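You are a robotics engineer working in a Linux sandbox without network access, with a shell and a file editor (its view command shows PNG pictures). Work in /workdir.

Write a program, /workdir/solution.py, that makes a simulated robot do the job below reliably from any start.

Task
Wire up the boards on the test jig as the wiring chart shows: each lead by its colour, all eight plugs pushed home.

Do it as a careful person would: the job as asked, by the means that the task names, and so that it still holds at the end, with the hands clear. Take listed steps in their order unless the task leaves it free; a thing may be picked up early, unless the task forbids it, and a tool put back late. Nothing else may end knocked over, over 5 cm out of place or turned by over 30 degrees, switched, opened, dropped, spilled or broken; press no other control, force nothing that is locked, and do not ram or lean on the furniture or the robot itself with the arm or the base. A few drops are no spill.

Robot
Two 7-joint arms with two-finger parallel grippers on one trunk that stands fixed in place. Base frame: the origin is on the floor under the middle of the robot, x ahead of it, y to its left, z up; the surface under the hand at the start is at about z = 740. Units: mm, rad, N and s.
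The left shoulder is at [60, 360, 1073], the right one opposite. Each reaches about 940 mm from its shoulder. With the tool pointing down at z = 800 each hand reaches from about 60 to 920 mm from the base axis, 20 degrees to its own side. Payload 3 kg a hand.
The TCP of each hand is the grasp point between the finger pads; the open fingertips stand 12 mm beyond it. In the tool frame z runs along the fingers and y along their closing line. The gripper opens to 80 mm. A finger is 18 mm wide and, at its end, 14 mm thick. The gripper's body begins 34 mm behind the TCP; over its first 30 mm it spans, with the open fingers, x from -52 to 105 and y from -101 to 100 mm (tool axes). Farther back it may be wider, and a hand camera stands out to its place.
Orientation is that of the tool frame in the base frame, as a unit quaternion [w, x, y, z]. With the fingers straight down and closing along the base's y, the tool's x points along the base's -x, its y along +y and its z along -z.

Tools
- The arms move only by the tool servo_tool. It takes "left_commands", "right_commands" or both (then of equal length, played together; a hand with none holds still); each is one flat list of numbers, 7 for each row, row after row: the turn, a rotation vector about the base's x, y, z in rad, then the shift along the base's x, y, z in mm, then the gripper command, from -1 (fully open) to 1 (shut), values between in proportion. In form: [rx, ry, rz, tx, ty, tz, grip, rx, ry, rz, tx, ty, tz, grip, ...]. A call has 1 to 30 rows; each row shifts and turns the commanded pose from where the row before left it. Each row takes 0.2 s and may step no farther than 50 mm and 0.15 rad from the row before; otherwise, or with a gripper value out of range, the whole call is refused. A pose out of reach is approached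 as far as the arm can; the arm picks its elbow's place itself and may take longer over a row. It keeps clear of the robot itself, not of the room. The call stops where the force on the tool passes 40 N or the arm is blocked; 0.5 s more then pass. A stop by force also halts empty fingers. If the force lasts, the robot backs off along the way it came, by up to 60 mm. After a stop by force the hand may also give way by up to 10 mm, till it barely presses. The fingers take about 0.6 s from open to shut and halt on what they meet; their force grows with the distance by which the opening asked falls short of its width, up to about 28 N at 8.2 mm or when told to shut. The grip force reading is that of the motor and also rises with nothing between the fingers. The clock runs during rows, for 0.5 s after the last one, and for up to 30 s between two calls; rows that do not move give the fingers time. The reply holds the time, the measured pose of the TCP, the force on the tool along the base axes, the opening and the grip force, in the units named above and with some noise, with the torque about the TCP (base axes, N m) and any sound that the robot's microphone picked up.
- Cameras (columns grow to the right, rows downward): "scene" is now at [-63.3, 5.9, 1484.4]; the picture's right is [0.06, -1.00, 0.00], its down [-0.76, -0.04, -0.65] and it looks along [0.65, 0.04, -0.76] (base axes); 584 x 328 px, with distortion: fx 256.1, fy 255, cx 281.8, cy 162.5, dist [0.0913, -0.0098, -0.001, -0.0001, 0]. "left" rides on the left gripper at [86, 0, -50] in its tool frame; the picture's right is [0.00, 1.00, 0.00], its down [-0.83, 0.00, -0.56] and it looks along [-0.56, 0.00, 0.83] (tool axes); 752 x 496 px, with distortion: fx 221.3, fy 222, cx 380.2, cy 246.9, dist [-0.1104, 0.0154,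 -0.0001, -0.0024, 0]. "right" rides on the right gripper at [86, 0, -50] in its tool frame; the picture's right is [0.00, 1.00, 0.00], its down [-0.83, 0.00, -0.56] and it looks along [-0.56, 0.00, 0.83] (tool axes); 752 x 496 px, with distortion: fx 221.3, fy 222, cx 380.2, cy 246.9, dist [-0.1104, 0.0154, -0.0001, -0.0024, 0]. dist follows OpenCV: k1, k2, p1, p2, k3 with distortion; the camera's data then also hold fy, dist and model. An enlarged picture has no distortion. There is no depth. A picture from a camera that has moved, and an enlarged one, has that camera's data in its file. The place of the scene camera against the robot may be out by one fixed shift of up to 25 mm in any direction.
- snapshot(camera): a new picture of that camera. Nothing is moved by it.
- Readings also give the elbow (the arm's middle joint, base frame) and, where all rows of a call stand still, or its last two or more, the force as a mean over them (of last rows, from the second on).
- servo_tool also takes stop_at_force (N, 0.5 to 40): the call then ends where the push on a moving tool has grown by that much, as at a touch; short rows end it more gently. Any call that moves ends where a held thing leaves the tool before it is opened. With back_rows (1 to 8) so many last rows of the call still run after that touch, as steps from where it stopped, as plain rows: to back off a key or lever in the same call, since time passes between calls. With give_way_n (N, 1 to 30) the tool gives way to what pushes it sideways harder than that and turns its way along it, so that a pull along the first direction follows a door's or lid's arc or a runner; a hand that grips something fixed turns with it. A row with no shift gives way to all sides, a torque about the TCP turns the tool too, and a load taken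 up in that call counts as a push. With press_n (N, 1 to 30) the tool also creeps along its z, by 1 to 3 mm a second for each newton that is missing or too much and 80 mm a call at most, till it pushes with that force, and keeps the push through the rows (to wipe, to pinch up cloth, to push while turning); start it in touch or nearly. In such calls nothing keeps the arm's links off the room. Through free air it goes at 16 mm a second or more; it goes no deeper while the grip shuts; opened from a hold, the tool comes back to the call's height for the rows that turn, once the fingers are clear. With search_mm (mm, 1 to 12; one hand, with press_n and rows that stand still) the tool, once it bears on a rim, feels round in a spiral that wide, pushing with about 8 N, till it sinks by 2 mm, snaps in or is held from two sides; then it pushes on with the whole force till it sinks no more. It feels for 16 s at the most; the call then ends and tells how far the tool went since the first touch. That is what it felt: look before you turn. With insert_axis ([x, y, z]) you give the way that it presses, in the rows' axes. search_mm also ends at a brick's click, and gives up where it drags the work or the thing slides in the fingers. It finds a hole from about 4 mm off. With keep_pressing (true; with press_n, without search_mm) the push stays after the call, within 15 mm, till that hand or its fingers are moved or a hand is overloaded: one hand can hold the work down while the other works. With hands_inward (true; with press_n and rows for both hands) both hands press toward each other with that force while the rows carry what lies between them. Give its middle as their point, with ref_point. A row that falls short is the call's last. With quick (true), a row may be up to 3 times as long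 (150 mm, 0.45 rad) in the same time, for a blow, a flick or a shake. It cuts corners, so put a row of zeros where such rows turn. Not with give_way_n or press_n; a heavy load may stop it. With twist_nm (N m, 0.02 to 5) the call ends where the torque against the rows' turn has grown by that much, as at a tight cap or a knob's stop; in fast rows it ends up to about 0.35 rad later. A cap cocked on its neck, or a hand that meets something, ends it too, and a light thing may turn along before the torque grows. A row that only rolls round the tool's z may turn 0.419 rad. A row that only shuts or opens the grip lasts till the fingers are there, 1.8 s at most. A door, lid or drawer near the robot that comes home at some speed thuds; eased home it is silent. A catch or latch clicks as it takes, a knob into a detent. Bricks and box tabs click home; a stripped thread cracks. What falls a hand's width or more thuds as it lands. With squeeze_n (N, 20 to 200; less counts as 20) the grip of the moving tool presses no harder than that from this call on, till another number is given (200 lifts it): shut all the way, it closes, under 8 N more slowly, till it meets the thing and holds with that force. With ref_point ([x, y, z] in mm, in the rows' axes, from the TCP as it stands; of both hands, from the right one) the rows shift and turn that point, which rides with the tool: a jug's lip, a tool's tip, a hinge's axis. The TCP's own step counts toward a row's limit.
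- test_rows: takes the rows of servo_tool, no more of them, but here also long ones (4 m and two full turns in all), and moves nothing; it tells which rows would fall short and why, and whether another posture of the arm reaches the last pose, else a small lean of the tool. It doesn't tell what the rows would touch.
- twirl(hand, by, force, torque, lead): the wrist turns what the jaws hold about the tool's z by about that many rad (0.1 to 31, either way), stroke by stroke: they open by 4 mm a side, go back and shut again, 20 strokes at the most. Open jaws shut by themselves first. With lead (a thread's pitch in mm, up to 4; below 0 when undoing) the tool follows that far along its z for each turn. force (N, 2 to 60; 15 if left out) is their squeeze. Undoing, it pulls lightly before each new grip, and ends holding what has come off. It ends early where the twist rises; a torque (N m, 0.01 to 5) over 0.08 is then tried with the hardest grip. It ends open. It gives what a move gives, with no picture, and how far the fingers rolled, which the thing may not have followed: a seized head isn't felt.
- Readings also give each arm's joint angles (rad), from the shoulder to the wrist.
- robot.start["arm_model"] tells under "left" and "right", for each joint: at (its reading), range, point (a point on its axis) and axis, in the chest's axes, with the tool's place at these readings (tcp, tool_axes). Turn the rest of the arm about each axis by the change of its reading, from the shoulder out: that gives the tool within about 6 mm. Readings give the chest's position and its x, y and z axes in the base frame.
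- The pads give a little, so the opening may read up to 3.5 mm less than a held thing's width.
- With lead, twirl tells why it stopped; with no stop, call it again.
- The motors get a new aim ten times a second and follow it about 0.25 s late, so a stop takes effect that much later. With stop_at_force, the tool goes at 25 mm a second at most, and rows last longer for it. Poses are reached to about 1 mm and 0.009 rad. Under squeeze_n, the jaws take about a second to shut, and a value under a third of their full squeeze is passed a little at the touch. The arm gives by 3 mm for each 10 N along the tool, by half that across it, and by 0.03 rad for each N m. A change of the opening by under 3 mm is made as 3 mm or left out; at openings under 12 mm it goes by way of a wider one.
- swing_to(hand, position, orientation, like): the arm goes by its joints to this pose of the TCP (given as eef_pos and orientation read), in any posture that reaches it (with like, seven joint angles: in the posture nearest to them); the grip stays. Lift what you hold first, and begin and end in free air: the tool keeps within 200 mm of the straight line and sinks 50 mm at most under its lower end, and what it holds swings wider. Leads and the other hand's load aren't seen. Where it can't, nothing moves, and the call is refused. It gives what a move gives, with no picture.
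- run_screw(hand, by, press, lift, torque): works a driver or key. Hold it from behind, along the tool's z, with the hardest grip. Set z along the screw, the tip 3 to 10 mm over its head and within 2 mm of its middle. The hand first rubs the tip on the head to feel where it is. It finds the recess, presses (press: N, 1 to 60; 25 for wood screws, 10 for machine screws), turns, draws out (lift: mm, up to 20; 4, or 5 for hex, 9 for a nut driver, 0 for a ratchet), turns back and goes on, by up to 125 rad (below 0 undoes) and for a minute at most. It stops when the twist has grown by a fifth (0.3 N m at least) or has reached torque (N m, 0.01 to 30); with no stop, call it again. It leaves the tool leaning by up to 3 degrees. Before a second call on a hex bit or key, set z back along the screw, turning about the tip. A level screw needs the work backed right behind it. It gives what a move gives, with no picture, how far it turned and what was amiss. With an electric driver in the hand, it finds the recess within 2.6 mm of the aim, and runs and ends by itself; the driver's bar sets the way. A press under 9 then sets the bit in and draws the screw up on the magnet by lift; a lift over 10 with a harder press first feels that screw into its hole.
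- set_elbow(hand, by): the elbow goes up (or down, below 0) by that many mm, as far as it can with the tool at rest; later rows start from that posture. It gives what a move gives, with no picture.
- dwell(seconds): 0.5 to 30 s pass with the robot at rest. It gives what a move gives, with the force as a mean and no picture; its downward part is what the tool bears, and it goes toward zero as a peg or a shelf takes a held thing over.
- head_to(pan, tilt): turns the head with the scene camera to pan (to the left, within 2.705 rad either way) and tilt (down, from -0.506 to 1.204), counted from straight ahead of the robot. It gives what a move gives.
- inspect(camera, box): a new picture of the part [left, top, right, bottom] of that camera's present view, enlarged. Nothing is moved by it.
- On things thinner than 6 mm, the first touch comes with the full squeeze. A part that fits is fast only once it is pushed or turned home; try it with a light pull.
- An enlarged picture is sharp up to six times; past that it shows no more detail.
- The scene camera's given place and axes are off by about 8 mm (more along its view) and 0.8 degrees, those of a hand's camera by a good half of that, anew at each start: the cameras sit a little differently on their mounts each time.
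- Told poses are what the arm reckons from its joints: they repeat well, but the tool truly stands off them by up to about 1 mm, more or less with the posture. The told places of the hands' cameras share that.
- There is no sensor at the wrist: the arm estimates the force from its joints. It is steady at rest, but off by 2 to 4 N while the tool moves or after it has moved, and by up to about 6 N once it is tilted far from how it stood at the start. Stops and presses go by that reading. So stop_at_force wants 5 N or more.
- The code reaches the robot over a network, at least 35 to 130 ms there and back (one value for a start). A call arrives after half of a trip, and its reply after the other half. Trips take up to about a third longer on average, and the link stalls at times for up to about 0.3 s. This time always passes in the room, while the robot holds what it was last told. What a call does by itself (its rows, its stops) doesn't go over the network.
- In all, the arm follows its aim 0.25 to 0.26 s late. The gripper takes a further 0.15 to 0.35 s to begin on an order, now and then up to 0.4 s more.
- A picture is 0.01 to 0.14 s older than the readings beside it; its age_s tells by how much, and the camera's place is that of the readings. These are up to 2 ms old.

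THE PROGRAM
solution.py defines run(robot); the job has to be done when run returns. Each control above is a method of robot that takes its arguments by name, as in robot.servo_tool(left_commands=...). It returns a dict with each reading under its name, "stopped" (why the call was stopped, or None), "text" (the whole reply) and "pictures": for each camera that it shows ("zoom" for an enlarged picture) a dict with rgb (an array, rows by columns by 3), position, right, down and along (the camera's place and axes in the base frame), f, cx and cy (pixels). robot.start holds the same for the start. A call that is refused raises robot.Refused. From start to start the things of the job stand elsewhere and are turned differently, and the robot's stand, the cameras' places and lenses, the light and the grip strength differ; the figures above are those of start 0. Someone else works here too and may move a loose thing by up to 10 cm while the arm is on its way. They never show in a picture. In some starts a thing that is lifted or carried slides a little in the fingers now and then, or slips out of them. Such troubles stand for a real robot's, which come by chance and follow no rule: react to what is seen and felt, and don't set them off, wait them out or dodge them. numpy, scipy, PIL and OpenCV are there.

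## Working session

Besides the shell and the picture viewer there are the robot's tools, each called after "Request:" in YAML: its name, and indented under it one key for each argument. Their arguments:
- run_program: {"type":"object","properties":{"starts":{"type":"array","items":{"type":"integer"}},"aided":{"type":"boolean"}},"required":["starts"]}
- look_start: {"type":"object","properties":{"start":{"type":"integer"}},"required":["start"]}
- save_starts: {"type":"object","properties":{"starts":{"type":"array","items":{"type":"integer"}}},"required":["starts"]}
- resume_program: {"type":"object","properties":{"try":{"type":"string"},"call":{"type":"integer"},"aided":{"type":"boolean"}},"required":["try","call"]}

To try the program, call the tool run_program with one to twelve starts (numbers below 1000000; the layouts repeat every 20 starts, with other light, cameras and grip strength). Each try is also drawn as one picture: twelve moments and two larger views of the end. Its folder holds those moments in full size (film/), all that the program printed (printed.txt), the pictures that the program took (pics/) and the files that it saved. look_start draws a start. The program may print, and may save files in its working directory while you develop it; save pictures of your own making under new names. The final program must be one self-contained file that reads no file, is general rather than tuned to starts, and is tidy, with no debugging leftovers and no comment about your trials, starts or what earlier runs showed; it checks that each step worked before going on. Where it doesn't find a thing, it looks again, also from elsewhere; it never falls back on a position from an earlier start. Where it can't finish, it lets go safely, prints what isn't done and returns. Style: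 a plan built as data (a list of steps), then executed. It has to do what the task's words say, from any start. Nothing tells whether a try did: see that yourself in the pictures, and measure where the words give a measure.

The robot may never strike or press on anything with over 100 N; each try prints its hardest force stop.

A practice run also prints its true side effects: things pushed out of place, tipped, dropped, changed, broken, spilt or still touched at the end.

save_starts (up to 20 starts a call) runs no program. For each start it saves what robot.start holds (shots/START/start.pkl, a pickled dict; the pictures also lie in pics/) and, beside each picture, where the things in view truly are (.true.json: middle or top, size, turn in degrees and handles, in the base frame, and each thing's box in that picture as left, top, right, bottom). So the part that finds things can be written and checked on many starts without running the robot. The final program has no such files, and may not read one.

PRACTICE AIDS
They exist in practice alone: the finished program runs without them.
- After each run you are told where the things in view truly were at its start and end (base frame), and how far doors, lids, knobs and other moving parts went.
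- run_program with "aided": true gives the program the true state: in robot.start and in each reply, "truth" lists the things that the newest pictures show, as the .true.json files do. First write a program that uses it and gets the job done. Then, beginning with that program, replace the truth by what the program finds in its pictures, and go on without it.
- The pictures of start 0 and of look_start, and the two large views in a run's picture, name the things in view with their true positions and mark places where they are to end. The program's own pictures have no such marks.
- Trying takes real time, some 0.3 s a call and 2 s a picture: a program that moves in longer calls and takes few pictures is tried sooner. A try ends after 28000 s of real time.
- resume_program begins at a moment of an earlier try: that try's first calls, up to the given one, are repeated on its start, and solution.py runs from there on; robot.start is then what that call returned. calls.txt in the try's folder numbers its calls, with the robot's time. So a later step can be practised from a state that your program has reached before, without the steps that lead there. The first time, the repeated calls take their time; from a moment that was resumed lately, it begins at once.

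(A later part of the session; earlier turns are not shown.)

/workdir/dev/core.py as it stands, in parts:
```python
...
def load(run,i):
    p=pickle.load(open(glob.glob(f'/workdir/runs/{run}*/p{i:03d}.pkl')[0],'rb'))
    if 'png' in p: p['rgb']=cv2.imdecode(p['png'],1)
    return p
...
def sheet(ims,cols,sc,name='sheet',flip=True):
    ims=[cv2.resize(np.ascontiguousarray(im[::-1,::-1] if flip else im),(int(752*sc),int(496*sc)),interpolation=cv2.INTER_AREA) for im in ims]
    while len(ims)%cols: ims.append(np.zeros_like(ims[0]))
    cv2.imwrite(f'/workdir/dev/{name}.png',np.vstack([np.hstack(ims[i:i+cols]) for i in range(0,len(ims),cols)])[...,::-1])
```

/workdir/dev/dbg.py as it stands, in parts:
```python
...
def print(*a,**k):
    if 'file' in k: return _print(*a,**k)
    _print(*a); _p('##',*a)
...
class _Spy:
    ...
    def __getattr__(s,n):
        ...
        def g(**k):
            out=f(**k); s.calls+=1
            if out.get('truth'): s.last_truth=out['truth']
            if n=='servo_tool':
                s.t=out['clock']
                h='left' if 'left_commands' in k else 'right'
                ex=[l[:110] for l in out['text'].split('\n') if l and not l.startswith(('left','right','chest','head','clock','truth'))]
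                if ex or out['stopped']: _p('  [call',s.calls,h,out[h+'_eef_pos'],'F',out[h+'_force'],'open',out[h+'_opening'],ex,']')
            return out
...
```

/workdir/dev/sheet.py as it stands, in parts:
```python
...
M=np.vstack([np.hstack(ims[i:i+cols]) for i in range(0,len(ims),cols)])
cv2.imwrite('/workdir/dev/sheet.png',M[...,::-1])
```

View /workdir/runs/008_start5/film.png

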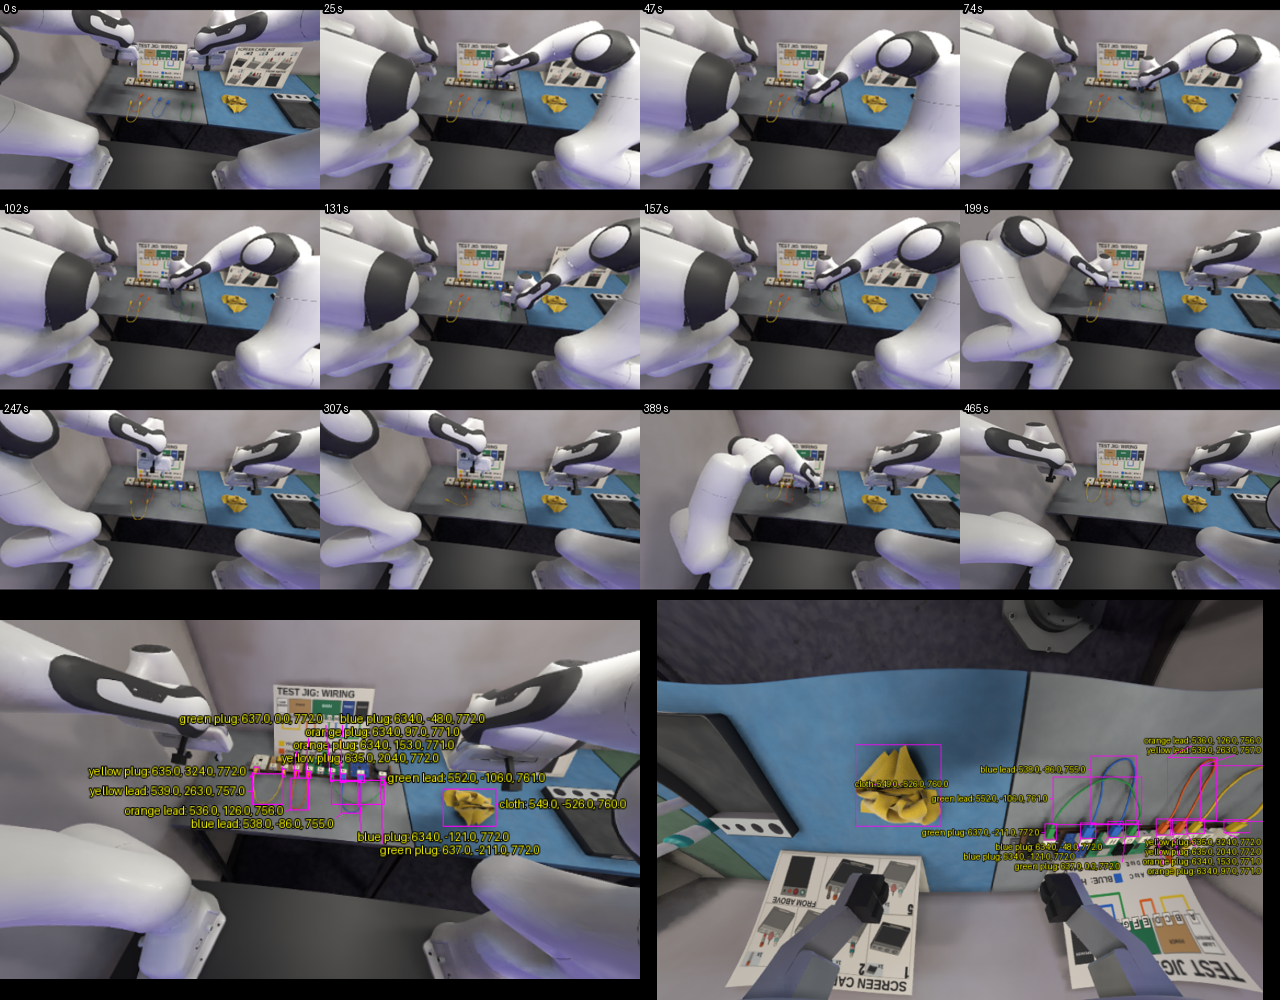

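```bash
cd /workdir; cat > dev/trace.py <<'E'
import sys,pickle,glob
# trace.py run : print when a plug at socket height changes its true pose
last={}
for f in sorted(glob.glob(f'/workdir/runs/{sys.argv[1]}/p*.pkl')):
    p=pickle.load(open(f,'rb'))
    if p['tag'] not in('survey','look_from_both_sides','hover'): continue
    for t in p['truth'] or []:
        if t['name'].endswith('plug') and t['centre'][2]>765:
            k=(t['name'],round(t['centre'][1]/24+0.3)); v=(t['centre'],t['yaw'],t['tilt'])
            if last.get(k)!=v: print(f[-8:-4],p['state']['clock'],t['name'],v); last[k]=v
E
python3 dev/trace.py 008_start5; echo; python3 dev/trace.py 008_start0; cat > dev/log.sh <<'E'
#!/bin/bash
grep -v '\[pic' /workdir/runs/$1/log.txt | sed "s/: the force on the tool changed.*/ touch/; s/'stops so far[^']*',\? \?//; s/; the commanded.*//" | grep -v '\[\] \]$' | cut -c1-${2:-170}
E
chmod +x dev/log.sh; dev/log.sh 008_start0 | grep -E 'STEP|##|call|PULL|socket|took' | grep -v 'make_sure [ACDEG]\|socket [ACDEG]'
```

```text
p023 78.9 blue plug ([635.0, -121.0, 772.0], -90.0, 90)
p030 116.0 blue plug ([634.0, -48.0, 772.0], -90.0, 91)
p037 151.8 green plug ([637.0, -211.0, 772.0], -90.0, 91)
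p042 176.9 blue plug ([635.0, -121.0, 772.0], -90.0, 91)
p042 176.9 green plug ([637.0, -211.0, 772.0], -90.0, 90)
p049 212.9 orange plug ([635.0, 154.0, 772.0], -90.0, 90)
p056 245.3 orange plug ([635.0, 96.0, 772.0], -90.0, 91)
p061 268.9 orange plug ([632.0, 153.0, 771.0], -88.0, 94)
p061 268.9 orange plug ([634.0, 97.0, 771.0], -94.0, 92)
p068 305.4 yellow plug ([635.0, 204.0, 772.0], -90.0, 90)
p068 305.4 orange plug ([632.0, 153.0, 771.0], -88.0, 93)
p068 305.4 orange plug ([634.0, 97.0, 771.0], -93.0, 92)
p075 342.6 yellow plug ([635.0, 324.0, 772.0], -90.0, 90)
p086 398.8 blue plug ([634.0, -121.0, 772.0], -90.0, 91)
p086 398.8 green plug ([637.0, 0.0, 772.0], -90.0, 90)
p095 427.0 orange plug ([634.0, 153.0, 771.0], -89.0, 93)

p021 73.0 blue plug ([685.0, -171.0, 772.0], -90.0, 90)
p028 108.2 blue plug ([685.0, -98.0, 772.0], -90.0, 90)
p035 145.7 green plug ([687.0, -261.0, 772.0], -90.0, 91)
p040 175.0 blue plug ([682.0, -103.0, 771.0], -76.0, 92)
p051 227.1 orange plug ([685.0, 46.0, 772.0], -90.0, 90)
p058 261.5 orange plug ([685.0, 104.0, 772.0], -90.0, 90)
p058 261.5 orange plug ([685.0, 46.0, 772.0], -90.0, 91)
p067 305.2 yellow plug ([685.0, 154.0, 772.0], -90.0, 91)
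p076 349.8 blue plug ([682.0, -103.0, 771.0], -77.0, 92)
p076 349.8 blue plug ([684.0, -171.0, 772.0], -90.0, 91)
p088 416.6 green plug ([687.0, -50.0, 772.0], -90.0, 90)
p088 416.6 green plug ([687.0, -261.0, 772.0], -90.0, 90)
p095 453.2 yellow plug ([685.0, 274.0, 772.0], -90.0, 90)
p110 497.4 blue plug ([682.0, -102.0, 771.0], -79.0, 92)
p115 519.1 blue plug ([683.0, -101.0, 772.0], -81.0, 91)
p120 540.7 blue plug ([683.0, -101.0, 772.0], -82.0, 91)
p135 587.8 blue plug ([683.0, -101.0, 771.0], -84.0, 92)
p150 637.1 blue plug ([684.0, -100.0, 771.0], -85.0, 92)
STEP plug_in J right blue [ 569.1 -142.1  746.2] y-25 p-0 None call 31
    took (-2.0, 7.0) [ 568.1 -141.1  753.7] 20.5
  [call 49 right [681.9, -170.9, 778.3] F [5.2, -0.1, -0.1] open 20.5 ['heard: snap', 'stopped in row 6 (right hand) touch
STEP plug_in H right blue [617.5 -71.5 746.2] y29 p0 None call 55
    took (-2.0, 7.0) [616.1 -72.  753.3] 20.5
  [call 73 right [680.8, -98.6, 778.9] F [5.6, 1.5, -1.6] open 20.5 ['heard: snap', 'stopped in row 6 (right hand) touch
  [call 74 right [682.4, -98.3, 778.6] F [-6.1, -0.3, 4.3] open 20.5 ['stopped in row 5 (right hand) touch
STEP plug_in K right green [ 536.7 -267.5  746.8] y-10 p-1 None call 79
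    took (-2.0, 7.0) [ 535.4 -267.2  753.9] 13.5
  [call 97 right [678.3, -260.9, 779.1] F [-3.0, -0.3, 2.5] open 13.5 ['stopped in row 8 (right hand) touch
  [call 98 right [684.0, -261.3, 778.1] F [-1.5, 0.4, 0.8] open 13.5 ['heard: snap', 'stopped in row 6 (right hand) touch
STEP plug_in G right green [ 552.1 -171.4  746.8] y-3 p-0 None call 103
    PULL
    took (-45.0, 6.5) [ 507.5 -168.8  753.1] 2.7
  [call 115 right [480.9, -168.2, 758.6] F [0.2, -0.5, 0.8] open 2.7 ['heard: pop', 'stopped in row 2 (right hand) touch
STEP plug_in D left orange [598.9 153.6 746.2] y-5 p-1 None call 122
  [call 123 left [581.8, 291.4, 894.5] F [-0.3, -0.1, 0.5] open 79.9 ['the left forearm leant on something, up to 38 N', 'stopped in row 7 (left hand): the arm was blocke
## Taking stock again: the left hand was stopped: stopped in row 7 (left hand): the arm was blocked
  [call 124 left [570.9, 35.4, 999.0] F [-0.8, -0.2, 2.6] open 79.9 ['the left forearm leant on something, up to 14 N', ] ]
STEP plug_in E left orange [585.1  85.7 745.2] y-7 p-0 None call 126
    took (-2.0, 7.0) [583.4  84.2 752.5] 13.5
  [call 144 left [674.0, 45.6, 777.1] F [0.1, -1.4, 1.7] open 13.5 ['stopped in row 3 (left hand) touch
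  [call 152 left [680.2, 45.7, 777.7] F [2.8, -0.6, 0.0] open 13.5 ['stopped in row 6 (left hand) touch
  [call 153 left [684.2, 45.4, 776.7] F [0.2, 0.0, 0.9] open 13.5 ['heard: snap', 'stopped in row 5 (left hand) touch
STEP plug_in D left orange [607.9 155.4 745.3] y33 p-1 None call 158
    took (-2.0, 7.0) [606.5 153.2 752.7] 13.5
  [call 176 left [680.7, 103.7, 778.9] F [3.8, -0.4, 1.6] open 13.5 ['stopped in row 6 (left hand) touch
  [call 177 left [684.0, 103.4, 778.0] F [-0.7, 0.1, 1.4] open 13.5 ['heard: snap', 'stopped in row 5 (left hand) touch
STEP plug_in A left yellow [626.1 289.1 745.3] y24 p-1 None call 182
  [call 183 left [641.4, 268.7, 860.8] F [0.7, -0.1, 0.6] open 79.4 ['the left forearm leant on something, up to 71 N', 'hardest press of base, trunk or arm so far: 33 N'
## Taking stock again: the left hand was stopped: stopped in row 9 (left hand): the arm was blocked (forearm on something outside)
  [call 184 left [571.5, 35.4, 1000.1] F [0.1, 0.5, 2.3] open 79.4 ['hardest press of base, trunk or arm so far: 33 N', ] ]
STEP plug_in C left yellow [654.6 222.7 745.4] y23 p-0 None call 186
  [call 187 left [692.4, 272.5, 819.9] F [-0.7, -2.0, 0.6] open 79.4 ['hardest press of base, trunk or arm so far: 33 N', ] ]
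  [call 189 left [731.2, 152.1, 820.5] F [1.1, 0.2, 1.1] open 79.4 ['hardest press of base, trunk or arm so far: 33 N', ] ]
  [call 191 left [654.2, 221.6, 804.9] F [-0.5, -1.1, 1.5] open 20.8 ['hardest press of base, trunk or arm so far: 33 N', ] ]
  [call 193 left [652.8, 220.2, 796.7] F [0.0, 0.9, 2.6] open 20.8 ['hardest press of base, trunk or arm so far: 33 N', ] ]
  [call 194 left [652.8, 220.6, 766.3] F [-0.3, -1.2, 3.0] open 20.8 ['hardest press of base, trunk or arm so far: 33 N', ] ]
  [call 195 left [653.3, 220.6, 752.4] F [-1.2, -0.1, 3.6] open 20.8 ['hardest press of base, trunk or arm so far: 33 N', ] ]
  [call 196 left [653.3, 220.6, 752.4] F [-0.7, -0.1, 2.1] open 13.5 ['hardest press of base, trunk or arm so far: 33 N', ] ]
    took (-2.0, 7.0) [653.3 220.6 752.4] 13.5
  [call 197 left [644.3, 153.3, 796.3] F [0.2, 0.2, 1.9] open 13.5 ['hardest press of base, trunk or arm so far: 33 N', ] ]
  [call 198 left [647.6, 153.7, 777.2] F [0.5, 0.9, 2.4] open 13.5 ['hardest press of base, trunk or arm so far: 33 N', ] ]
  [call 200 left [660.7, 153.4, 777.3] F [-0.9, 0.6, 1.4] open 13.5 ['hardest press of base, trunk or arm so far: 33 N', ] ]
  [call 202 left [666.2, 154.2, 777.3] F [-1.0, 0.5, 1.7] open 13.5 ['hardest press of base, trunk or arm so far: 33 N', ] ]
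  [call 203 left [670.7, 152.9, 776.9] F [0.4, -1.1, 1.2] open 13.5 ['hardest press of base, trunk or arm so far: 33 N', ] ]
  [call 204 left [680.5, 153.5, 777.6] F [2.4, -0.4, -0.5] open 13.5 ['hardest press of base, trunk or arm so far: 33 N', 'stopped in row 6 (left hand) touch
  [call 205 left [684.3, 153.6, 777.0] F [-1.3, 0.6, 0.7] open 13.5 ['heard: snap', 'hardest press of base, trunk or arm so far: 33 N', 'stopped in row 5 (left hand) touc
  [call 206 left [684.3, 153.6, 777.0] F [-0.6, -0.3, 0.7] open 21.3 ['hardest press of base, trunk or arm so far: 33 N', ] ]
  [call 207 left [685.0, 153.1, 816.2] F [-0.3, 1.2, 2.2] open 21.3 ['hardest press of base, trunk or arm so far: 33 N', ] ]
  [call 208 left [571.2, 34.8, 1000.8] F [-0.7, -1.3, 4.1] open 79.7 ['hardest press of base, trunk or arm so far: 33 N', ] ]
STEP plug_in A left yellow [627.1 288.3 745.3] y32 p-1 None call 210
  [call 211 left [657.2, 314.5, 829.2] F [-0.1, -1.5, 2.1] open 79.7 ['the left forearm leant on something, up to 50 N', 'hardest press of base, trunk or arm so far: 49 N
## Taking stock again: the left hand was stopped: stopped in row 10 (left hand): the arm was blocked (forearm on something outside)
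  [call 212 left [571.3, 35.5, 1000.4] F [1.0, -0.3, 2.2] open 79.7 ['hardest press of base, trunk or arm so far: 49 N', ] ]
  [call 215 left [449.3, 400.4, 999.8] F [1.8, -1.4, 3.1] open 79.7 ['hardest press of base, trunk or arm so far: 49 N', ] ]
STEP plug_in J right blue [ 663.8 -180.8  744.6] y-8 p-1 None call 215
  [call 216 right [730.2, -113.0, 818.8] F [-0.8, 0.5, 1.0] open 79.9 ['hardest press of base, trunk or arm so far: 49 N', ] ]
  [call 218 right [717.0, -241.0, 820.1] F [-0.3, -0.8, 0.2] open 79.9 ['hardest press of base, trunk or arm so far: 49 N', ] ]
  [call 220 right [663.1, -181.9, 805.7] F [0.0, 0.6, 1.0] open 27.8 ['hardest press of base, trunk or arm so far: 49 N', ] ]
  [call 222 right [660.5, -181.2, 797.3] F [-1.0, 1.6, 2.1] open 27.8 ['hardest press of base, trunk or arm so far: 49 N', ] ]
  [call 223 right [661.8, -181.2, 768.2] F [-0.3, 0.0, 0.1] open 27.8 ['hardest press of base, trunk or arm so far: 49 N', ] ]
  [call 224 right [660.3, -181.2, 752.8] F [-0.2, -0.4, 2.2] open 27.8 ['hardest press of base, trunk or arm so far: 49 N', ] ]
  [call 225 right [660.3, -181.2, 752.7] F [-0.2, -0.4, 2.2] open 20.5 ['hardest press of base, trunk or arm so far: 49 N', ] ]
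    took (-2.0, 7.0) [ 660.3 -181.2  752.7] 20.5
  [call 226 right [645.0, -172.2, 797.7] F [1.3, -0.3, 0.9] open 20.2 ['hardest press of base, trunk or arm so far: 49 N', ] ]
  [call 227 right [647.0, -171.2, 777.9] F [-0.8, 1.4, 2.0] open 20.2 ['hardest press of base, trunk or arm so far: 49 N', ] ]
  [call 229 right [660.7, -171.3, 778.5] F [-1.0, -0.9, -0.6] open 20.2 ['hardest press of base, trunk or arm so far: 49 N', ] ]
  [call 231 right [666.4, -171.1, 778.0] F [-1.7, -1.9, -0.7] open 20.2 ['hardest press of base, trunk or arm so far: 49 N', ] ]
  [call 232 right [670.9, -170.9, 778.3] F [-1.4, -1.2, 0.4] open 20.2 ['hardest press of base, trunk or arm so far: 49 N', ] ]
  [call 233 right [679.1, -171.1, 779.4] F [2.9, 0.5, -0.9] open 20.2 ['hardest press of base, trunk or arm so far: 49 N', 'stopped in row 5 (right hand) touch
  [call 234 right [682.3, -171.0, 779.6] F [-6.2, -1.8, 3.8] open 20.2 ['heard: snap', 'hardest press of base, trunk or arm so far: 49 N', 'stopped in row 6 (right hand) 
  [call 235 right [682.3, -171.0, 779.6] F [-1.9, -0.2, 0.5] open 28.1 ['hardest press of base, trunk or arm so far: 49 N', ] ]
  [call 236 right [683.1, -171.4, 817.2] F [-0.7, 0.5, -0.8] open 28.1 ['hardest press of base, trunk or arm so far: 49 N', ] ]
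  [call 237 right [570.6, -23.8, 1000.2] F [-0.3, 0.0, 0.9] open 79.7 ['hardest press of base, trunk or arm so far: 49 N', ] ]
STEP plug_in G right green [ 531.8 -147.2  746.6] y39 p-1 None call 239
  [call 240 right [557.7, -112.0, 821.8] F [0.2, 0.5, 0.5] open 79.7 ['hardest press of base, trunk or arm so far: 49 N', ] ]
  [call 242 right [640.5, -212.9, 820.2] F [-0.7, 0.2, 1.1] open 79.7 ['hardest press of base, trunk or arm so far: 49 N', ] ]
  [call 244 right [531.9, -146.4, 806.7] F [1.9, -0.1, 1.8] open 21.3 ['hardest press of base, trunk or arm so far: 49 N', ] ]
    PULL
  [call 246 right [506.4, -168.3, 797.5] F [-0.8, 0.1, 1.5] open 21.3 ['hardest press of base, trunk or arm so far: 49 N', ] ]
  [call 247 right [505.7, -167.8, 767.3] F [-0.4, -1.1, 2.2] open 21.3 ['hardest press of base, trunk or arm so far: 49 N', ] ]
  [call 248 right [505.8, -168.1, 753.5] F [-0.3, -0.1, 2.0] open 21.3 ['hardest press of base, trunk or arm so far: 49 N', ] ]
  [call 249 right [505.8, -168.0, 752.5] F [-0.2, -0.7, 1.9] open 2.7 ['hardest press of base, trunk or arm so far: 49 N', ] ]
    took (-35.0, 6.5) [ 505.8 -168.   752.5] 2.7
  [call 250 right [505.9, -168.2, 755.7] F [-0.6, -0.7, -0.1] open 2.7 ['hardest press of base, trunk or arm so far: 49 N', ] ]
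  [call 251 right [460.3, -206.1, 756.4] F [-0.1, 0.9, 1.2] open 2.7 ['hardest press of base, trunk or arm so far: 49 N', ] ]
  [call 252 right [460.4, -206.1, 754.2] F [-0.1, 0.7, 1.8] open 2.7 ['hardest press of base, trunk or arm so far: 49 N', ] ]
  [call 253 right [460.3, -206.0, 754.2] F [0.0, 0.8, 1.9] open 10.8 ['hardest press of base, trunk or arm so far: 49 N', ] ]
  [call 254 right [459.9, -207.1, 817.4] F [-0.7, 0.5, -0.3] open 10.8 ['hardest press of base, trunk or arm so far: 49 N', ] ]
  [call 255 right [571.0, -23.2, 1001.2] F [0.0, -0.2, 0.2] open 79.9 ['hardest press of base, trunk or arm so far: 49 N', ] ]
STEP plug_in G right green [ 487.2 -180.7  746.4] y51 p2 None call 257
  [call 258 right [506.6, -158.7, 820.9] F [-1.4, 1.0, 1.6] open 79.9 ['hardest press of base, trunk or arm so far: 49 N', ] ]
  [call 260 right [608.8, -240.3, 820.6] F [-1.4, 0.4, 0.1] open 79.9 ['hardest press of base, trunk or arm so far: 49 N', ] ]
  [call 262 right [488.3, -179.7, 805.7] F [0.6, -1.2, 1.3] open 21.1 ['hardest press of base, trunk or arm so far: 49 N', ] ]
  [call 264 right [485.7, -181.3, 798.2] F [0.6, -0.5, 1.0] open 21.1 ['hardest press of base, trunk or arm so far: 49 N', ] ]
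  [call 265 right [486.7, -181.5, 767.1] F [-0.5, 0.5, 1.6] open 21.1 ['hardest press of base, trunk or arm so far: 49 N', ] ]
  [call 266 right [487.6, -181.7, 753.3] F [-1.1, 0.4, 3.1] open 21.1 ['hardest press of base, trunk or arm so far: 49 N', ] ]
  [call 267 right [487.6, -181.7, 753.3] F [-1.0, 0.3, 3.1] open 13.5 ['hardest press of base, trunk or arm so far: 49 N', ] ]
    took (-2.0, 7.0) [ 487.6 -181.7  753.3] 13.5
  [call 268 right [644.2, -50.2, 798.0] F [-1.9, -0.1, -0.5] open 13.5 ['hardest press of base, trunk or arm so far: 49 N', ] ]
  [call 269 right [642.5, -51.1, 778.1] F [-1.1, 0.2, 1.2] open 13.5 ['hardest press of base, trunk or arm so far: 49 N', ] ]
  [call 271 right [656.1, -50.2, 778.0] F [-1.6, 0.6, 0.1] open 13.5 ['hardest press of base, trunk or arm so far: 49 N', ] ]
  [call 273 right [661.4, -50.1, 777.7] F [-1.5, 0.1, 1.0] open 13.5 ['hardest press of base, trunk or arm so far: 49 N', ] ]
  [call 274 right [666.0, -50.8, 777.9] F [-1.5, 0.6, 0.2] open 13.5 ['hardest press of base, trunk or arm so far: 49 N', ] ]
  [call 275 right [678.4, -50.1, 778.2] F [-2.8, -0.8, 0.9] open 13.5 ['hardest press of base, trunk or arm so far: 49 N', 'stopped in row 8 (right hand) touch
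  [call 276 right [683.4, -50.4, 777.9] F [-4.3, 0.0, 1.4] open 13.5 ['heard: snap', 'hardest press of base, trunk or arm so far: 49 N', 'stopped in row 6 (right hand) to
  [call 277 right [684.4, -50.1, 777.7] F [-0.8, 0.8, 0.4] open 21.3 ['hardest press of base, trunk or arm so far: 49 N', ] ]
  [call 278 right [684.2, -50.6, 817.6] F [-0.9, -0.4, 0.7] open 21.3 ['hardest press of base, trunk or arm so far: 49 N', ] ]
  [call 279 right [570.5, -23.5, 1001.0] F [0.5, -0.7, 0.8] open 79.9 ['hardest press of base, trunk or arm so far: 49 N', ] ]
  [call 282 right [450.2, -399.5, 1000.2] F [-0.7, 0.7, 1.2] open 79.9 ['hardest press of base, trunk or arm so far: 49 N', ] ]
STEP plug_in A left yellow [626.7 286.1 746.4] y32 p-2 None call 282
  [call 283 left [658.0, 328.0, 821.4] F [0.1, -0.7, 0.4] open 79.7 ['hardest press of base, trunk or arm so far: 49 N', ] ]
  [call 285 left [725.5, 216.9, 820.9] F [-0.7, -0.2, 1.1] open 79.7 ['hardest press of base, trunk or arm so far: 49 N', ] ]
  [call 287 left [627.2, 287.2, 804.9] F [0.4, -0.8, 0.8] open 21.3 ['hardest press of base, trunk or arm so far: 49 N', ] ]
  [call 289 left [626.5, 286.0, 796.5] F [2.2, -0.8, 1.4] open 21.3 ['hardest press of base, trunk or arm so far: 49 N', ] ]
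< truncated lines 152-177 >
...N', ] ]
STEP make_sure H right None None call 328
  [call 329 right [731.3, -33.0, 845.8] F [-0.2, -0.2, 0.1] open 79.9 ['hardest press of base, trunk or arm so far: 49 N', ] ]
  [call 331 right [730.8, -163.2, 845.5] F [-0.2, -0.2, -0.1] open 79.9 ['hardest press of base, trunk or arm so far: 49 N', ] ]
    socket H [-2.5 -4.5 -0.9]
  [call 333 right [681.9, -103.5, 806.2] F [0.9, 0.2, 1.8] open 28.4 ['hardest press of base, trunk or arm so far: 49 N', ] ]
  [call 335 right [681.4, -103.7, 797.2] F [-0.5, 0.4, 2.6] open 28.4 ['hardest press of base, trunk or arm so far: 49 N', ] ]
  [call 336 right [679.8, -104.0, 792.1] F [-0.6, -0.1, 2.2] open 28.4 ['hardest press of base, trunk or arm so far: 49 N', ] ]
  [call 337 right [680.2, -104.2, 777.2] F [-1.4, 0.0, 2.7] open 28.4 ['hardest press of base, trunk or arm so far: 49 N', ] ]
  [call 338 right [679.9, -103.8, 777.1] F [-2.8, 1.1, 2.5] open 20.5 ['hardest press of base, trunk or arm so far: 49 N', ] ]
    took (-2.0, 7.0) [ 679.9 -103.8  777.1] 20.5
  [call 339 right [680.3, -103.4, 777.5] F [-1.4, 0.9, 2.3] open 20.5 ['hardest press of base, trunk or arm so far: 49 N', 'stopped in row 3 (right hand) touch
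  [call 340 right [681.4, -102.8, 777.3] F [-0.6, 0.2, 1.5] open 20.5 ['hardest press of base, trunk or arm so far: 49 N', 'stopped in row 5 (right hand) touch
## Taking stock again: the blue plug did not go home in H
  [call 341 right [681.4, -103.9, 777.2] F [-1.6, 0.1, 1.2] open 28.4 ['hardest press of base, trunk or arm so far: 49 N', ] ]
  [call 342 right [681.1, -104.1, 818.5] F [0.1, -0.2, -0.8] open 28.4 ['hardest press of base, trunk or arm so far: 49 N', ] ]
  [call 343 right [570.4, -23.0, 1000.8] F [-0.1, 0.4, 1.0] open 79.9 ['hardest press of base, trunk or arm so far: 49 N', ] ]
STEP make_sure H right None None call 345
  [call 346 right [731.2, -33.9, 844.5] F [-0.9, 0.7, -0.1] open 79.9 ['hardest press of base, trunk or arm so far: 49 N', ] ]
  [call 348 right [731.1, -163.4, 847.2] F [-1.1, 0.7, 1.0] open 79.9 ['hardest press of base, trunk or arm so far: 49 N', ] ]
    socket H [-2.1 -3.8 -0.5]
  [call 350 right [682.0, -102.4, 805.5] F [-1.1, -0.6, 0.4] open 28.4 ['hardest press of base, trunk or arm so far: 49 N', ] ]
  [call 352 right [680.9, -102.5, 797.7] F [-1.0, 0.0, 2.1] open 28.4 ['hardest press of base, trunk or arm so far: 49 N', ] ]
  [call 353 right [680.4, -103.1, 792.3] F [-1.5, 0.1, 2.0] open 28.4 ['hardest press of base, trunk or arm so far: 49 N', ] ]
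  [call 354 right [680.2, -102.8, 777.6] F [-0.4, -0.2, 2.2] open 28.4 ['hardest press of base, trunk or arm so far: 49 N', ] ]
  [call 355 right [680.2, -102.7, 777.7] F [-0.8, 0.0, 2.2] open 20.5 ['hardest press of base, trunk or arm so far: 49 N', ] ]
    took (-2.0, 7.0) [ 680.2 -102.7  777.7] 20.5
  [call 356 right [680.9, -102.5, 777.9] F [-0.3, 0.5, 2.2] open 20.5 ['hardest press of base, trunk or arm so far: 49 N', 'stopped in row 3 (right hand) touch
  [call 357 right [681.3, -102.2, 777.9] F [-5.4, -0.8, 3.5] open 20.5 ['hardest press of base, trunk or arm so far: 49 N', 'stopped in row 5 (right hand) touch
## Taking stock again: the blue plug did not go home in H
  [call 358 right [681.2, -102.2, 777.9] F [-0.6, 0.3, 1.6] open 28.4 ['hardest press of base, trunk or arm so far: 49 N', ] ]
  [call 359 right [681.3, -103.4, 817.0] F [0.0, 0.2, 1.0] open 28.4 ['hardest press of base, trunk or arm so far: 49 N', ] ]
  [call 360 right [571.2, -22.5, 1001.3] F [0.1, 0.6, -0.3] open 79.9 ['hardest press of base, trunk or arm so far: 49 N', ] ]
STEP make_sure H right None None call 362
  [call 363 right [731.5, -34.0, 846.0] F [-0.2, 1.7, 0.9] open 79.9 ['hardest press of base, trunk or arm so far: 49 N', ] ]
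  [call 365 right [731.0, -162.9, 845.8] F [-0.5, -0.3, 1.0] open 79.9 ['hardest press of base, trunk or arm so far: 49 N', ] ]
    socket H [-1.4 -3.2 -0.1]
  [call 367 right [683.1, -102.0, 806.2] F [-0.4, 0.2, 1.0] open 28.4 ['hardest press of base, trunk or arm so far: 49 N', ] ]
  [call 369 right [681.3, -102.3, 797.4] F [-1.1, 0.7, 2.5] open 28.4 ['hardest press of base, trunk or arm so far: 49 N', ] ]
  [call 370 right [680.7, -102.5, 792.6] F [-0.3, -0.8, 1.4] open 28.4 ['hardest press of base, trunk or arm so far: 49 N', ] ]
  [call 371 right [680.8, -102.8, 777.6] F [0.2, -0.1, 2.5] open 28.4 ['hardest press of base, trunk or arm so far: 49 N', ] ]
  [call 372 right [680.6, -102.1, 777.5] F [-1.0, 2.1, 2.4] open 20.5 ['hardest press of base, trunk or arm so far: 49 N', ] ]
    took (-2.0, 7.0) [ 680.6 -102.1  777.5] 20.5
  [call 373 right [680.8, -102.0, 777.5] F [0.0, 1.0, 2.0] open 20.5 ['hardest press of base, trunk or arm so far: 49 N', 'stopped in row 2 (right hand) touch
  [call 374 right [681.4, -101.5, 777.3] F [-0.3, 2.0, 1.8] open 20.5 ['hardest press of base, trunk or arm so far: 49 N', 'stopped in row 5 (right hand) touch
  [call 375 right [681.4, -102.6, 778.3] F [-0.3, 0.7, 1.0] open 28.4 ['hardest press of base, trunk or arm so far: 49 N', ] ]
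  [call 376 right [681.6, -102.6, 817.1] F [-1.2, -0.8, -0.4] open 28.4 ['hardest press of base, trunk or arm so far: 49 N', ] ]
  [call 377 right [571.2, -24.1, 1001.7] F [-0.3, 1.1, 0.4] open 79.7 ['hardest press of base, trunk or arm so far: 49 N', ] ]
  [call 380 right [448.8, -400.7, 1000.2] F [-0.5, 2.3, 1.9] open 79.7 ['hardest press of base, trunk or arm so far: 49 N', ] ]
  [call 381 left [730.6, 337.9, 845.5] F [0.4, 0.4, 0.1] open 79.7 ['hardest press of base, trunk or arm so far: 49 N', ] ]
  [call 383 left [731.8, 208.1, 845.8] F [-0.4, 1.1, 1.9] open 79.7 ['hardest press of base, trunk or arm so far: 49 N', ] ]
  [call 385 left [731.0, 218.3, 844.5] F [1.0, -0.3, 2.5] open 79.7 ['hardest press of base, trunk or arm so far: 49 N', ] ]
  [call 387 left [731.4, 87.8, 845.9] F [-1.1, -0.3, 0.3] open 79.7 ['hardest press of base, trunk or arm so far: 49 N', ] ]
  [call 389 left [731.2, 168.6, 844.5] F [-1.2, -0.1, 2.6] open 79.7 ['hardest press of base, trunk or arm so far: 49 N', ] ]
  [call 391 left [731.7, 37.9, 844.8] F [-0.5, 1.9, 0.3] open 79.7 ['hardest press of base, trunk or arm so far: 49 N', ] ]
  [call 393 left [731.5, 110.5, 845.7] F [-0.4, 0.3, 0.5] open 79.7 ['hardest press of base, trunk or arm so far: 49 N', ] ]
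  [call 395 left [731.1, -20.2, 844.5] F [0.5, -1.0, 1.7] open 79.7 ['hardest press of base, trunk or arm so far: 49 N', ] ]
  [call 397 left [731.3, -19.9, 850.1] F [0.9, -1.5, 0.7] open 79.7 ['hardest press of base, trunk or arm so far: 49 N', ] ]
  [call 398 left [450.3, 400.5, 1000.1] F [-0.1, 0.0, 1.6] open 79.7 ['hardest press of base, trunk or arm so far: 49 N', ] ]
  [call 399 right [731.7, 15.2, 846.1] F [-0.7, 0.8, 1.7] open 79.7 ['hardest press of base, trunk or arm so far: 49 N', ] ]
  [call 401 right [730.8, -115.8, 846.0] F [-0.7, -0.1, 0.2] open 79.7 ['hardest press of base, trunk or arm so far: 49 N', ] ]
STEP make_sure H right None None call 402
  [call 403 right [730.7, -32.7, 845.5] F [-0.2, 0.2, 0.4] open 79.7 ['hardest press of base, trunk or arm so far: 49 N', ] ]
  [call 405 right [731.1, -163.3, 845.6] F [0.3, 0.9, 0.6] open 79.7 ['hardest press of base, trunk or arm so far: 49 N', ] ]
    socket H [-1.5 -2.8 -0.2]
  [call 407 right [682.9, -101.7, 806.4] F [0.5, -1.1, 0.6] open 28.4 ['hardest press of base, trunk or arm so far: 49 N', ] ]
  [call 409 right [677.8, -102.3, 797.3] F [0.1, 0.0, 2.8] open 28.4 ['hardest press of base, trunk or arm so far: 49 N', ] ]
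  [call 410 right [677.0, -102.2, 792.9] F [-0.3, 0.8, 1.9] open 28.4 ['hardest press of base, trunk or arm so far: 49 N', ] ]
  [call 411 right [677.1, -102.2, 777.2] F [-0.5, 0.3, 2.1] open 28.4 ['hardest press of base, trunk or arm so far: 49 N', ] ]
  [call 412 right [677.0, -102.0, 777.3] F [-1.0, 1.2, 1.7] open 20.5 ['hardest press of base, trunk or arm so far: 49 N', ] ]
    took (-6.0, 7.0) [ 677.  -102.   777.3] 20.5
  [call 413 right [677.3, -101.7, 777.4] F [-1.0, 1.2, 1.8] open 20.5 ['hardest press of base, trunk or arm so far: 49 N', 'stopped in row 2 (right hand) touch
  [call 414 right [678.8, -101.2, 776.7] F [1.4, 1.2, 0.7] open 20.5 ['hardest press of base, trunk or arm so far: 49 N', 'stopped in row 5 (right hand) touch
  [call 415 right [679.0, -102.3, 777.5] F [-0.6, 0.7, 0.1] open 28.4 ['hardest press of base, trunk or arm so far: 49 N', ] ]
  [call 416 right [678.6, -102.5, 818.0] F [-0.4, 0.2, -0.6] open 28.4 ['hardest press of base, trunk or arm so far: 49 N', ] ]
  [call 417 right [569.8, -23.7, 1000.9] F [0.3, 0.7, 0.0] open 79.7 ['hardest press of base, trunk or arm so far: 49 N', ] ]
  [call 420 right [451.3, -398.9, 999.9] F [-1.1, 0.4, 1.1] open 79.7 ['hardest press of base, trunk or arm so far: 49 N', ] ]
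  [call 421 left [730.7, 338.5, 845.2] F [-0.8, 0.4, 2.2] open 79.7 ['hardest press of base, trunk or arm so far: 49 N', ] ]
  [call 423 left [731.7, 207.9, 845.1] F [0.2, 0.4, 1.7] open 79.7 ['hardest press of base, trunk or arm so far: 49 N', ] ]
  [call 425 left [730.9, 218.4, 845.1] F [0.8, -0.8, 1.0] open 79.7 ['hardest press of base, trunk or arm so far: 49 N', ] ]
  [call 427 left [731.0, 88.0, 845.0] F [0.2, 1.1, 0.4] open 79.7 ['hardest press of base, trunk or arm so far: 49 N', ] ]
  [call 429 left [731.5, 167.9, 845.3] F [-1.1, -0.9, 0.8] open 79.7 ['hardest press of base, trunk or arm so far: 49 N', ] ]
  [call 431 left [731.6, 38.8, 844.6] F [-3.3, 0.6, 1.1] open 79.7 ['hardest press of base, trunk or arm so far: 49 N', ] ]
  [call 433 left [731.4, 110.4, 845.5] F [0.2, -0.2, 0.0] open 79.7 ['hardest press of base, trunk or arm so far: 49 N', ] ]
  [call 435 left [731.8, -19.8, 845.3] F [-0.1, 0.4, 1.4] open 79.7 ['hardest press of base, trunk or arm so far: 49 N', ] ]
  [call 437 left [731.6, -20.0, 850.1] F [0.2, -1.0, 1.1] open 79.7 ['hardest press of base, trunk or arm so far: 49 N', ] ]
  [call 438 left [449.6, 399.4, 999.8] F [0.4, -1.8, 1.3] open 79.7 ['hardest press of base, trunk or arm so far: 49 N', ] ]
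  [call 439 right [730.0, 14.1, 845.9] F [-0.3, 0.0, 1.3] open 79.7 ['hardest press of base, trunk or arm so far: 49 N', ] ]
  [call 441 right [731.6, -115.1, 846.7] F [-0.6, 0.5, 0.8] open 79.7 ['hardest press of base, trunk or arm so far: 49 N', ] ]
STEP make_sure H right None None call 442
  [call 443 right [730.6, -33.3, 845.7] F [-0.7, -0.9, 0.6] open 79.7 ['hardest press of base, trunk or arm so far: 49 N', ] ]
  [call 445 right [730.9, -163.5, 846.3] F [-0.2, -0.5, 0.3] open 79.7 ['hardest press of base, trunk or arm so far: 49 N', ] ]
    socket H [-1.9 -2.4 -0.5]
  [call 447 right [682.7, -100.9, 805.4] F [-0.7, -0.1, 1.0] open 28.4 ['hardest press of base, trunk or arm so far: 49 N', ] ]
  [call 449 right [676.3, -101.3, 797.2] F [0.7, 0.4, 1.5] open 28.4 ['hardest press of base, trunk or arm so far: 49 N', ] ]
  [call 450 right [677.4, -102.0, 792.5] F [-0.1, 1.0, 1.5] open 28.4 ['hardest press of base, trunk or arm so far: 49 N', ] ]
  [call 451 right [676.5, -101.7, 777.4] F [-0.5, 0.7, 2.0] open 28.4 ['hardest press of base, trunk or arm so far: 49 N', ] ]
  [call 452 right [676.4, -101.8, 777.3] F [-1.1, 0.7, 2.0] open 20.5 ['hardest press of base, trunk or arm so far: 49 N', ] ]
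    took (-6.0, 7.0) [ 676.4 -101.8  777.3] 20.5
  [call 453 right [677.3, -101.2, 777.5] F [-1.3, 1.4, 1.6] open 20.5 ['hardest press of base, trunk or arm so far: 49 N', 'stopped in row 2 (right hand) touch
  [call 454 right [677.8, -100.7, 777.4] F [-2.5, 3.6, 1.8] open 20.5 ['hardest press of base, trunk or arm so far: 49 N', 'stopped in row 5 (right hand) touch
  [call 455 right [678.7, -101.7, 777.5] F [-1.7, 1.8, 0.9] open 28.4 ['hardest press of base, trunk or arm so far: 49 N', ] ]
  [call 456 right [678.7, -101.9, 817.8] F [-0.2, 1.3, 0.2] open 28.4 ['hardest press of base, trunk or arm so far: 49 N', ] ]
  [call 457 right [570.3, -23.7, 1000.9] F [-0.8, 0.7, -0.1] open 79.9 ['hardest press of base, trunk or arm so far: 49 N', ] ]
  [call 460 right [450.5, -399.0, 1000.1] F [-0.8, -0.9, 0.2] open 79.9 ['hardest press of base, trunk or arm so far: 49 N', ] ]
  [call 461 left [731.2, 338.1, 845.0] F [-1.7, -0.5, 1.7] open 79.7 ['hardest press of base, trunk or arm so far: 49 N', ] ]
  [call 463 left [731.5, 208.2, 845.2] F [-0.7, 0.5, 1.1] open 79.7 ['hardest press of base, trunk or arm so far: 49 N', ] ]
  [call 465 left [730.5, 218.4, 845.2] F [-1.1, 0.0, 0.1] open 79.7 ['hardest press of base, trunk or arm so far: 49 N', ] ]
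  [call 467 left [732.1, 87.9, 845.6] F [0.6, -1.1, 2.7] open 79.7 ['hardest press of base, trunk or arm so far: 49 N', ] ]
  [call 469 left [730.8, 168.5, 845.1] F [0.2, 0.3, 2.0] open 79.7 ['hardest press of base, trunk or arm so far: 49 N', ] ]
  [call 471 left [731.9, 37.8, 844.9] F [1.0, 0.6, 1.2] open 79.7 ['hardest press of base, trunk or arm so far: 49 N', ] ]
  [call 473 left [731.4, 110.4, 844.9] F [0.2, 0.4, 2.7] open 79.7 ['hardest press of base, trunk or arm so far: 49 N', ] ]
  [call 475 left [731.9, -19.4, 845.9] F [0.2, 0.4, 0.5] open 79.7 ['hardest press of base, trunk or arm so far: 49 N', ] ]
  [call 477 left [731.7, -19.4, 849.6] F [-0.5, 0.0, -0.4] open 79.7 ['hardest press of base, trunk or arm so far: 49 N', ] ]
  [call 478 left [450.4, 399.1, 999.2] F [0.1, -2.4, 0.9] open 79.7 ['hardest press of base, trunk or arm so far: 49 N', ] ]
  [call 479 right [730.9, 14.2, 846.1] F [-0.5, 0.2, 0.7] open 79.9 ['hardest press of base, trunk or arm so far: 49 N', ] ]
  [call 481 right [730.4, -115.5, 846.1] F [-0.7, 0.8, -0.2] open 79.9 ['hardest press of base, trunk or arm so far: 49 N', ] ]
STEP make_sure H right None None call 482
  [call 483 right [731.2, -32.7, 846.2] F [-0.3, -0.3, -0.4] open 79.9 ['hardest press of base, trunk or arm so far: 49 N', ] ]
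  [call 485 right [730.8, -163.5, 845.6] F [-0.1, 0.4, 1.2] open 79.9 ['hardest press of base, trunk or arm so far: 49 N', ] ]
    socket H [-0.8 -1.7 -0.7]
STEP make_sure J right None None call 486
  [call 487 right [731.1, -106.2, 845.5] F [-0.5, -0.3, 1.1] open 79.9 ['hardest press of base, trunk or arm so far: 49 N', ] ]
  [call 489 right [731.2, -236.5, 846.5] F [-1.6, 0.5, 0.6] open 79.9 ['hardest press of base, trunk or arm so far: 49 N', ] ]
    socket J [ 0.1  0.1 -0.1]
STEP make_sure K right None None call 490
  [call 491 right [731.2, -196.2, 845.1] F [-0.2, -0.1, 0.9] open 79.9 ['hardest press of base, trunk or arm so far: 49 N', ] ]
  [call 493 right [730.7, -326.6, 846.1] F [-1.5, 0.5, 1.1] open 79.9 ['hardest press of base, trunk or arm so far: 49 N', ] ]
    socket K [0.1 0.  0. ]
  [call 495 right [730.4, -326.6, 850.6] F [-1.1, 1.2, -0.6] open 79.9 ['hardest press of base, trunk or arm so far: 49 N', ] ]
  [call 496 right [450.0, -400.6, 999.3] F [0.6, 2.1, 0.1] open 79.9 ['hardest press of base, trunk or arm so far: 49 N', ] ]
## All eight plugs are home.
## J H K G pull D E miss D A C A J G pull G A ?A ?C ?D ?E ?G ?H miss ?H miss ?H ?A ?C ?D ?E ?G ?H ?A ?C ?D ?E ?G ?H ?A ?C ?D ?E ?G ?H ?J ?K | t 681.4 pics 167
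```

```bash
cd /workdir; sed -i "s/('left','right','chest','head','clock','truth')/('left','right','chest','head','clock','truth','hardest','stops so')/" dev/dbg.py
sed -i "s/s\/; the commanded.\*\/\/\"/s\/; the commanded.*\/\/; s\/'hardest press[^']*',\\\\? \\\\?\/\/\"/" dev/log.sh
cat > dev/multi.py <<'E'
import sys,pickle,numpy as np,cv2
# multi.py cols scale run:ids run:ids ...
cols,sc=int(sys.argv[1]),float(sys.argv[2]); ims=[]
for a in sys.argv[3:]:
    run,ids=a.split(':')
    for i in ids.split(','):
        p=pickle.load(open(f'/workdir/runs/{run}/p{int(i):03d}.pkl','rb')); im=cv2.imdecode(p['png'],1)
        if p['cam']!='scene': im=im[::-1,::-1]
        im=cv2.resize(im,(int(752*sc),int(496*sc)),interpolation=cv2.INTER_AREA).copy()
        cv2.putText(im,f"{run[4:]} {i} {p['tag'][:8]}",(5,16),0,0.5,(255,0,255),1); ims.append(im)
while len(ims)%cols: ims.append(np.zeros_like(ims[0]))
cv2.imwrite('/workdir/dev/sheet.png',np.vstack([np.hstack(ims[i:i+cols]) for i in range(0,len(ims),cols)])[...,::-1])
E
python3 dev/multi.py 4 0.5 008_start0:36,39,41,80 008_start5:38,41,43,87 008_start5:56,60,61,65
python3 - <<'E'
import pickle,glob,numpy as np
for r in ('008_start0',):
    print([ (int(f[-7:-4]),)+tuple(int(v) for v in p['state']['left_elbow'][1:]) for f in sorted(glob.glob(f'/workdir/runs/{r}/p*.pkl'))[:95] for p in [pickle.load(open(f,'rb'))] if p['cam']=='left'])
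E
```

```text
[(1, 314, 1392), (2, 314, 1392), (3, 329, 1306), (4, 323, 1283), (5, 349, 1237), (6, 386, 1272), (42, 347, 1317), (43, 347, 1317), (44, 384, 1261), (45, 322, 1235), (46, 360, 1271), (47, 326, 1211), (48, 325, 1202), (49, 324, 1211), (50, 324, 1204), (51, 340, 1322), (52, 340, 1322), (53, 397, 1282), (54, 333, 1214), (55, 360, 1288), (56, 351, 1233), (57, 351, 1221), (58, 336, 1323), (59, 336, 1323), (60, 333, 1325), (61, 333, 1325), (62, 409, 1267), (63, 354, 1220), (64, 377, 1278), (65, 361, 1251), (66, 359, 1241), (67, 327, 1328), (68, 327, 1328), (69, 320, 1329), (70, 320, 1329), (90, 399, 1298), (91, 352, 1247), (92, 368, 1306), (93, 382, 1276), (94, 382, 1269), (95, 307, 1333)]
```

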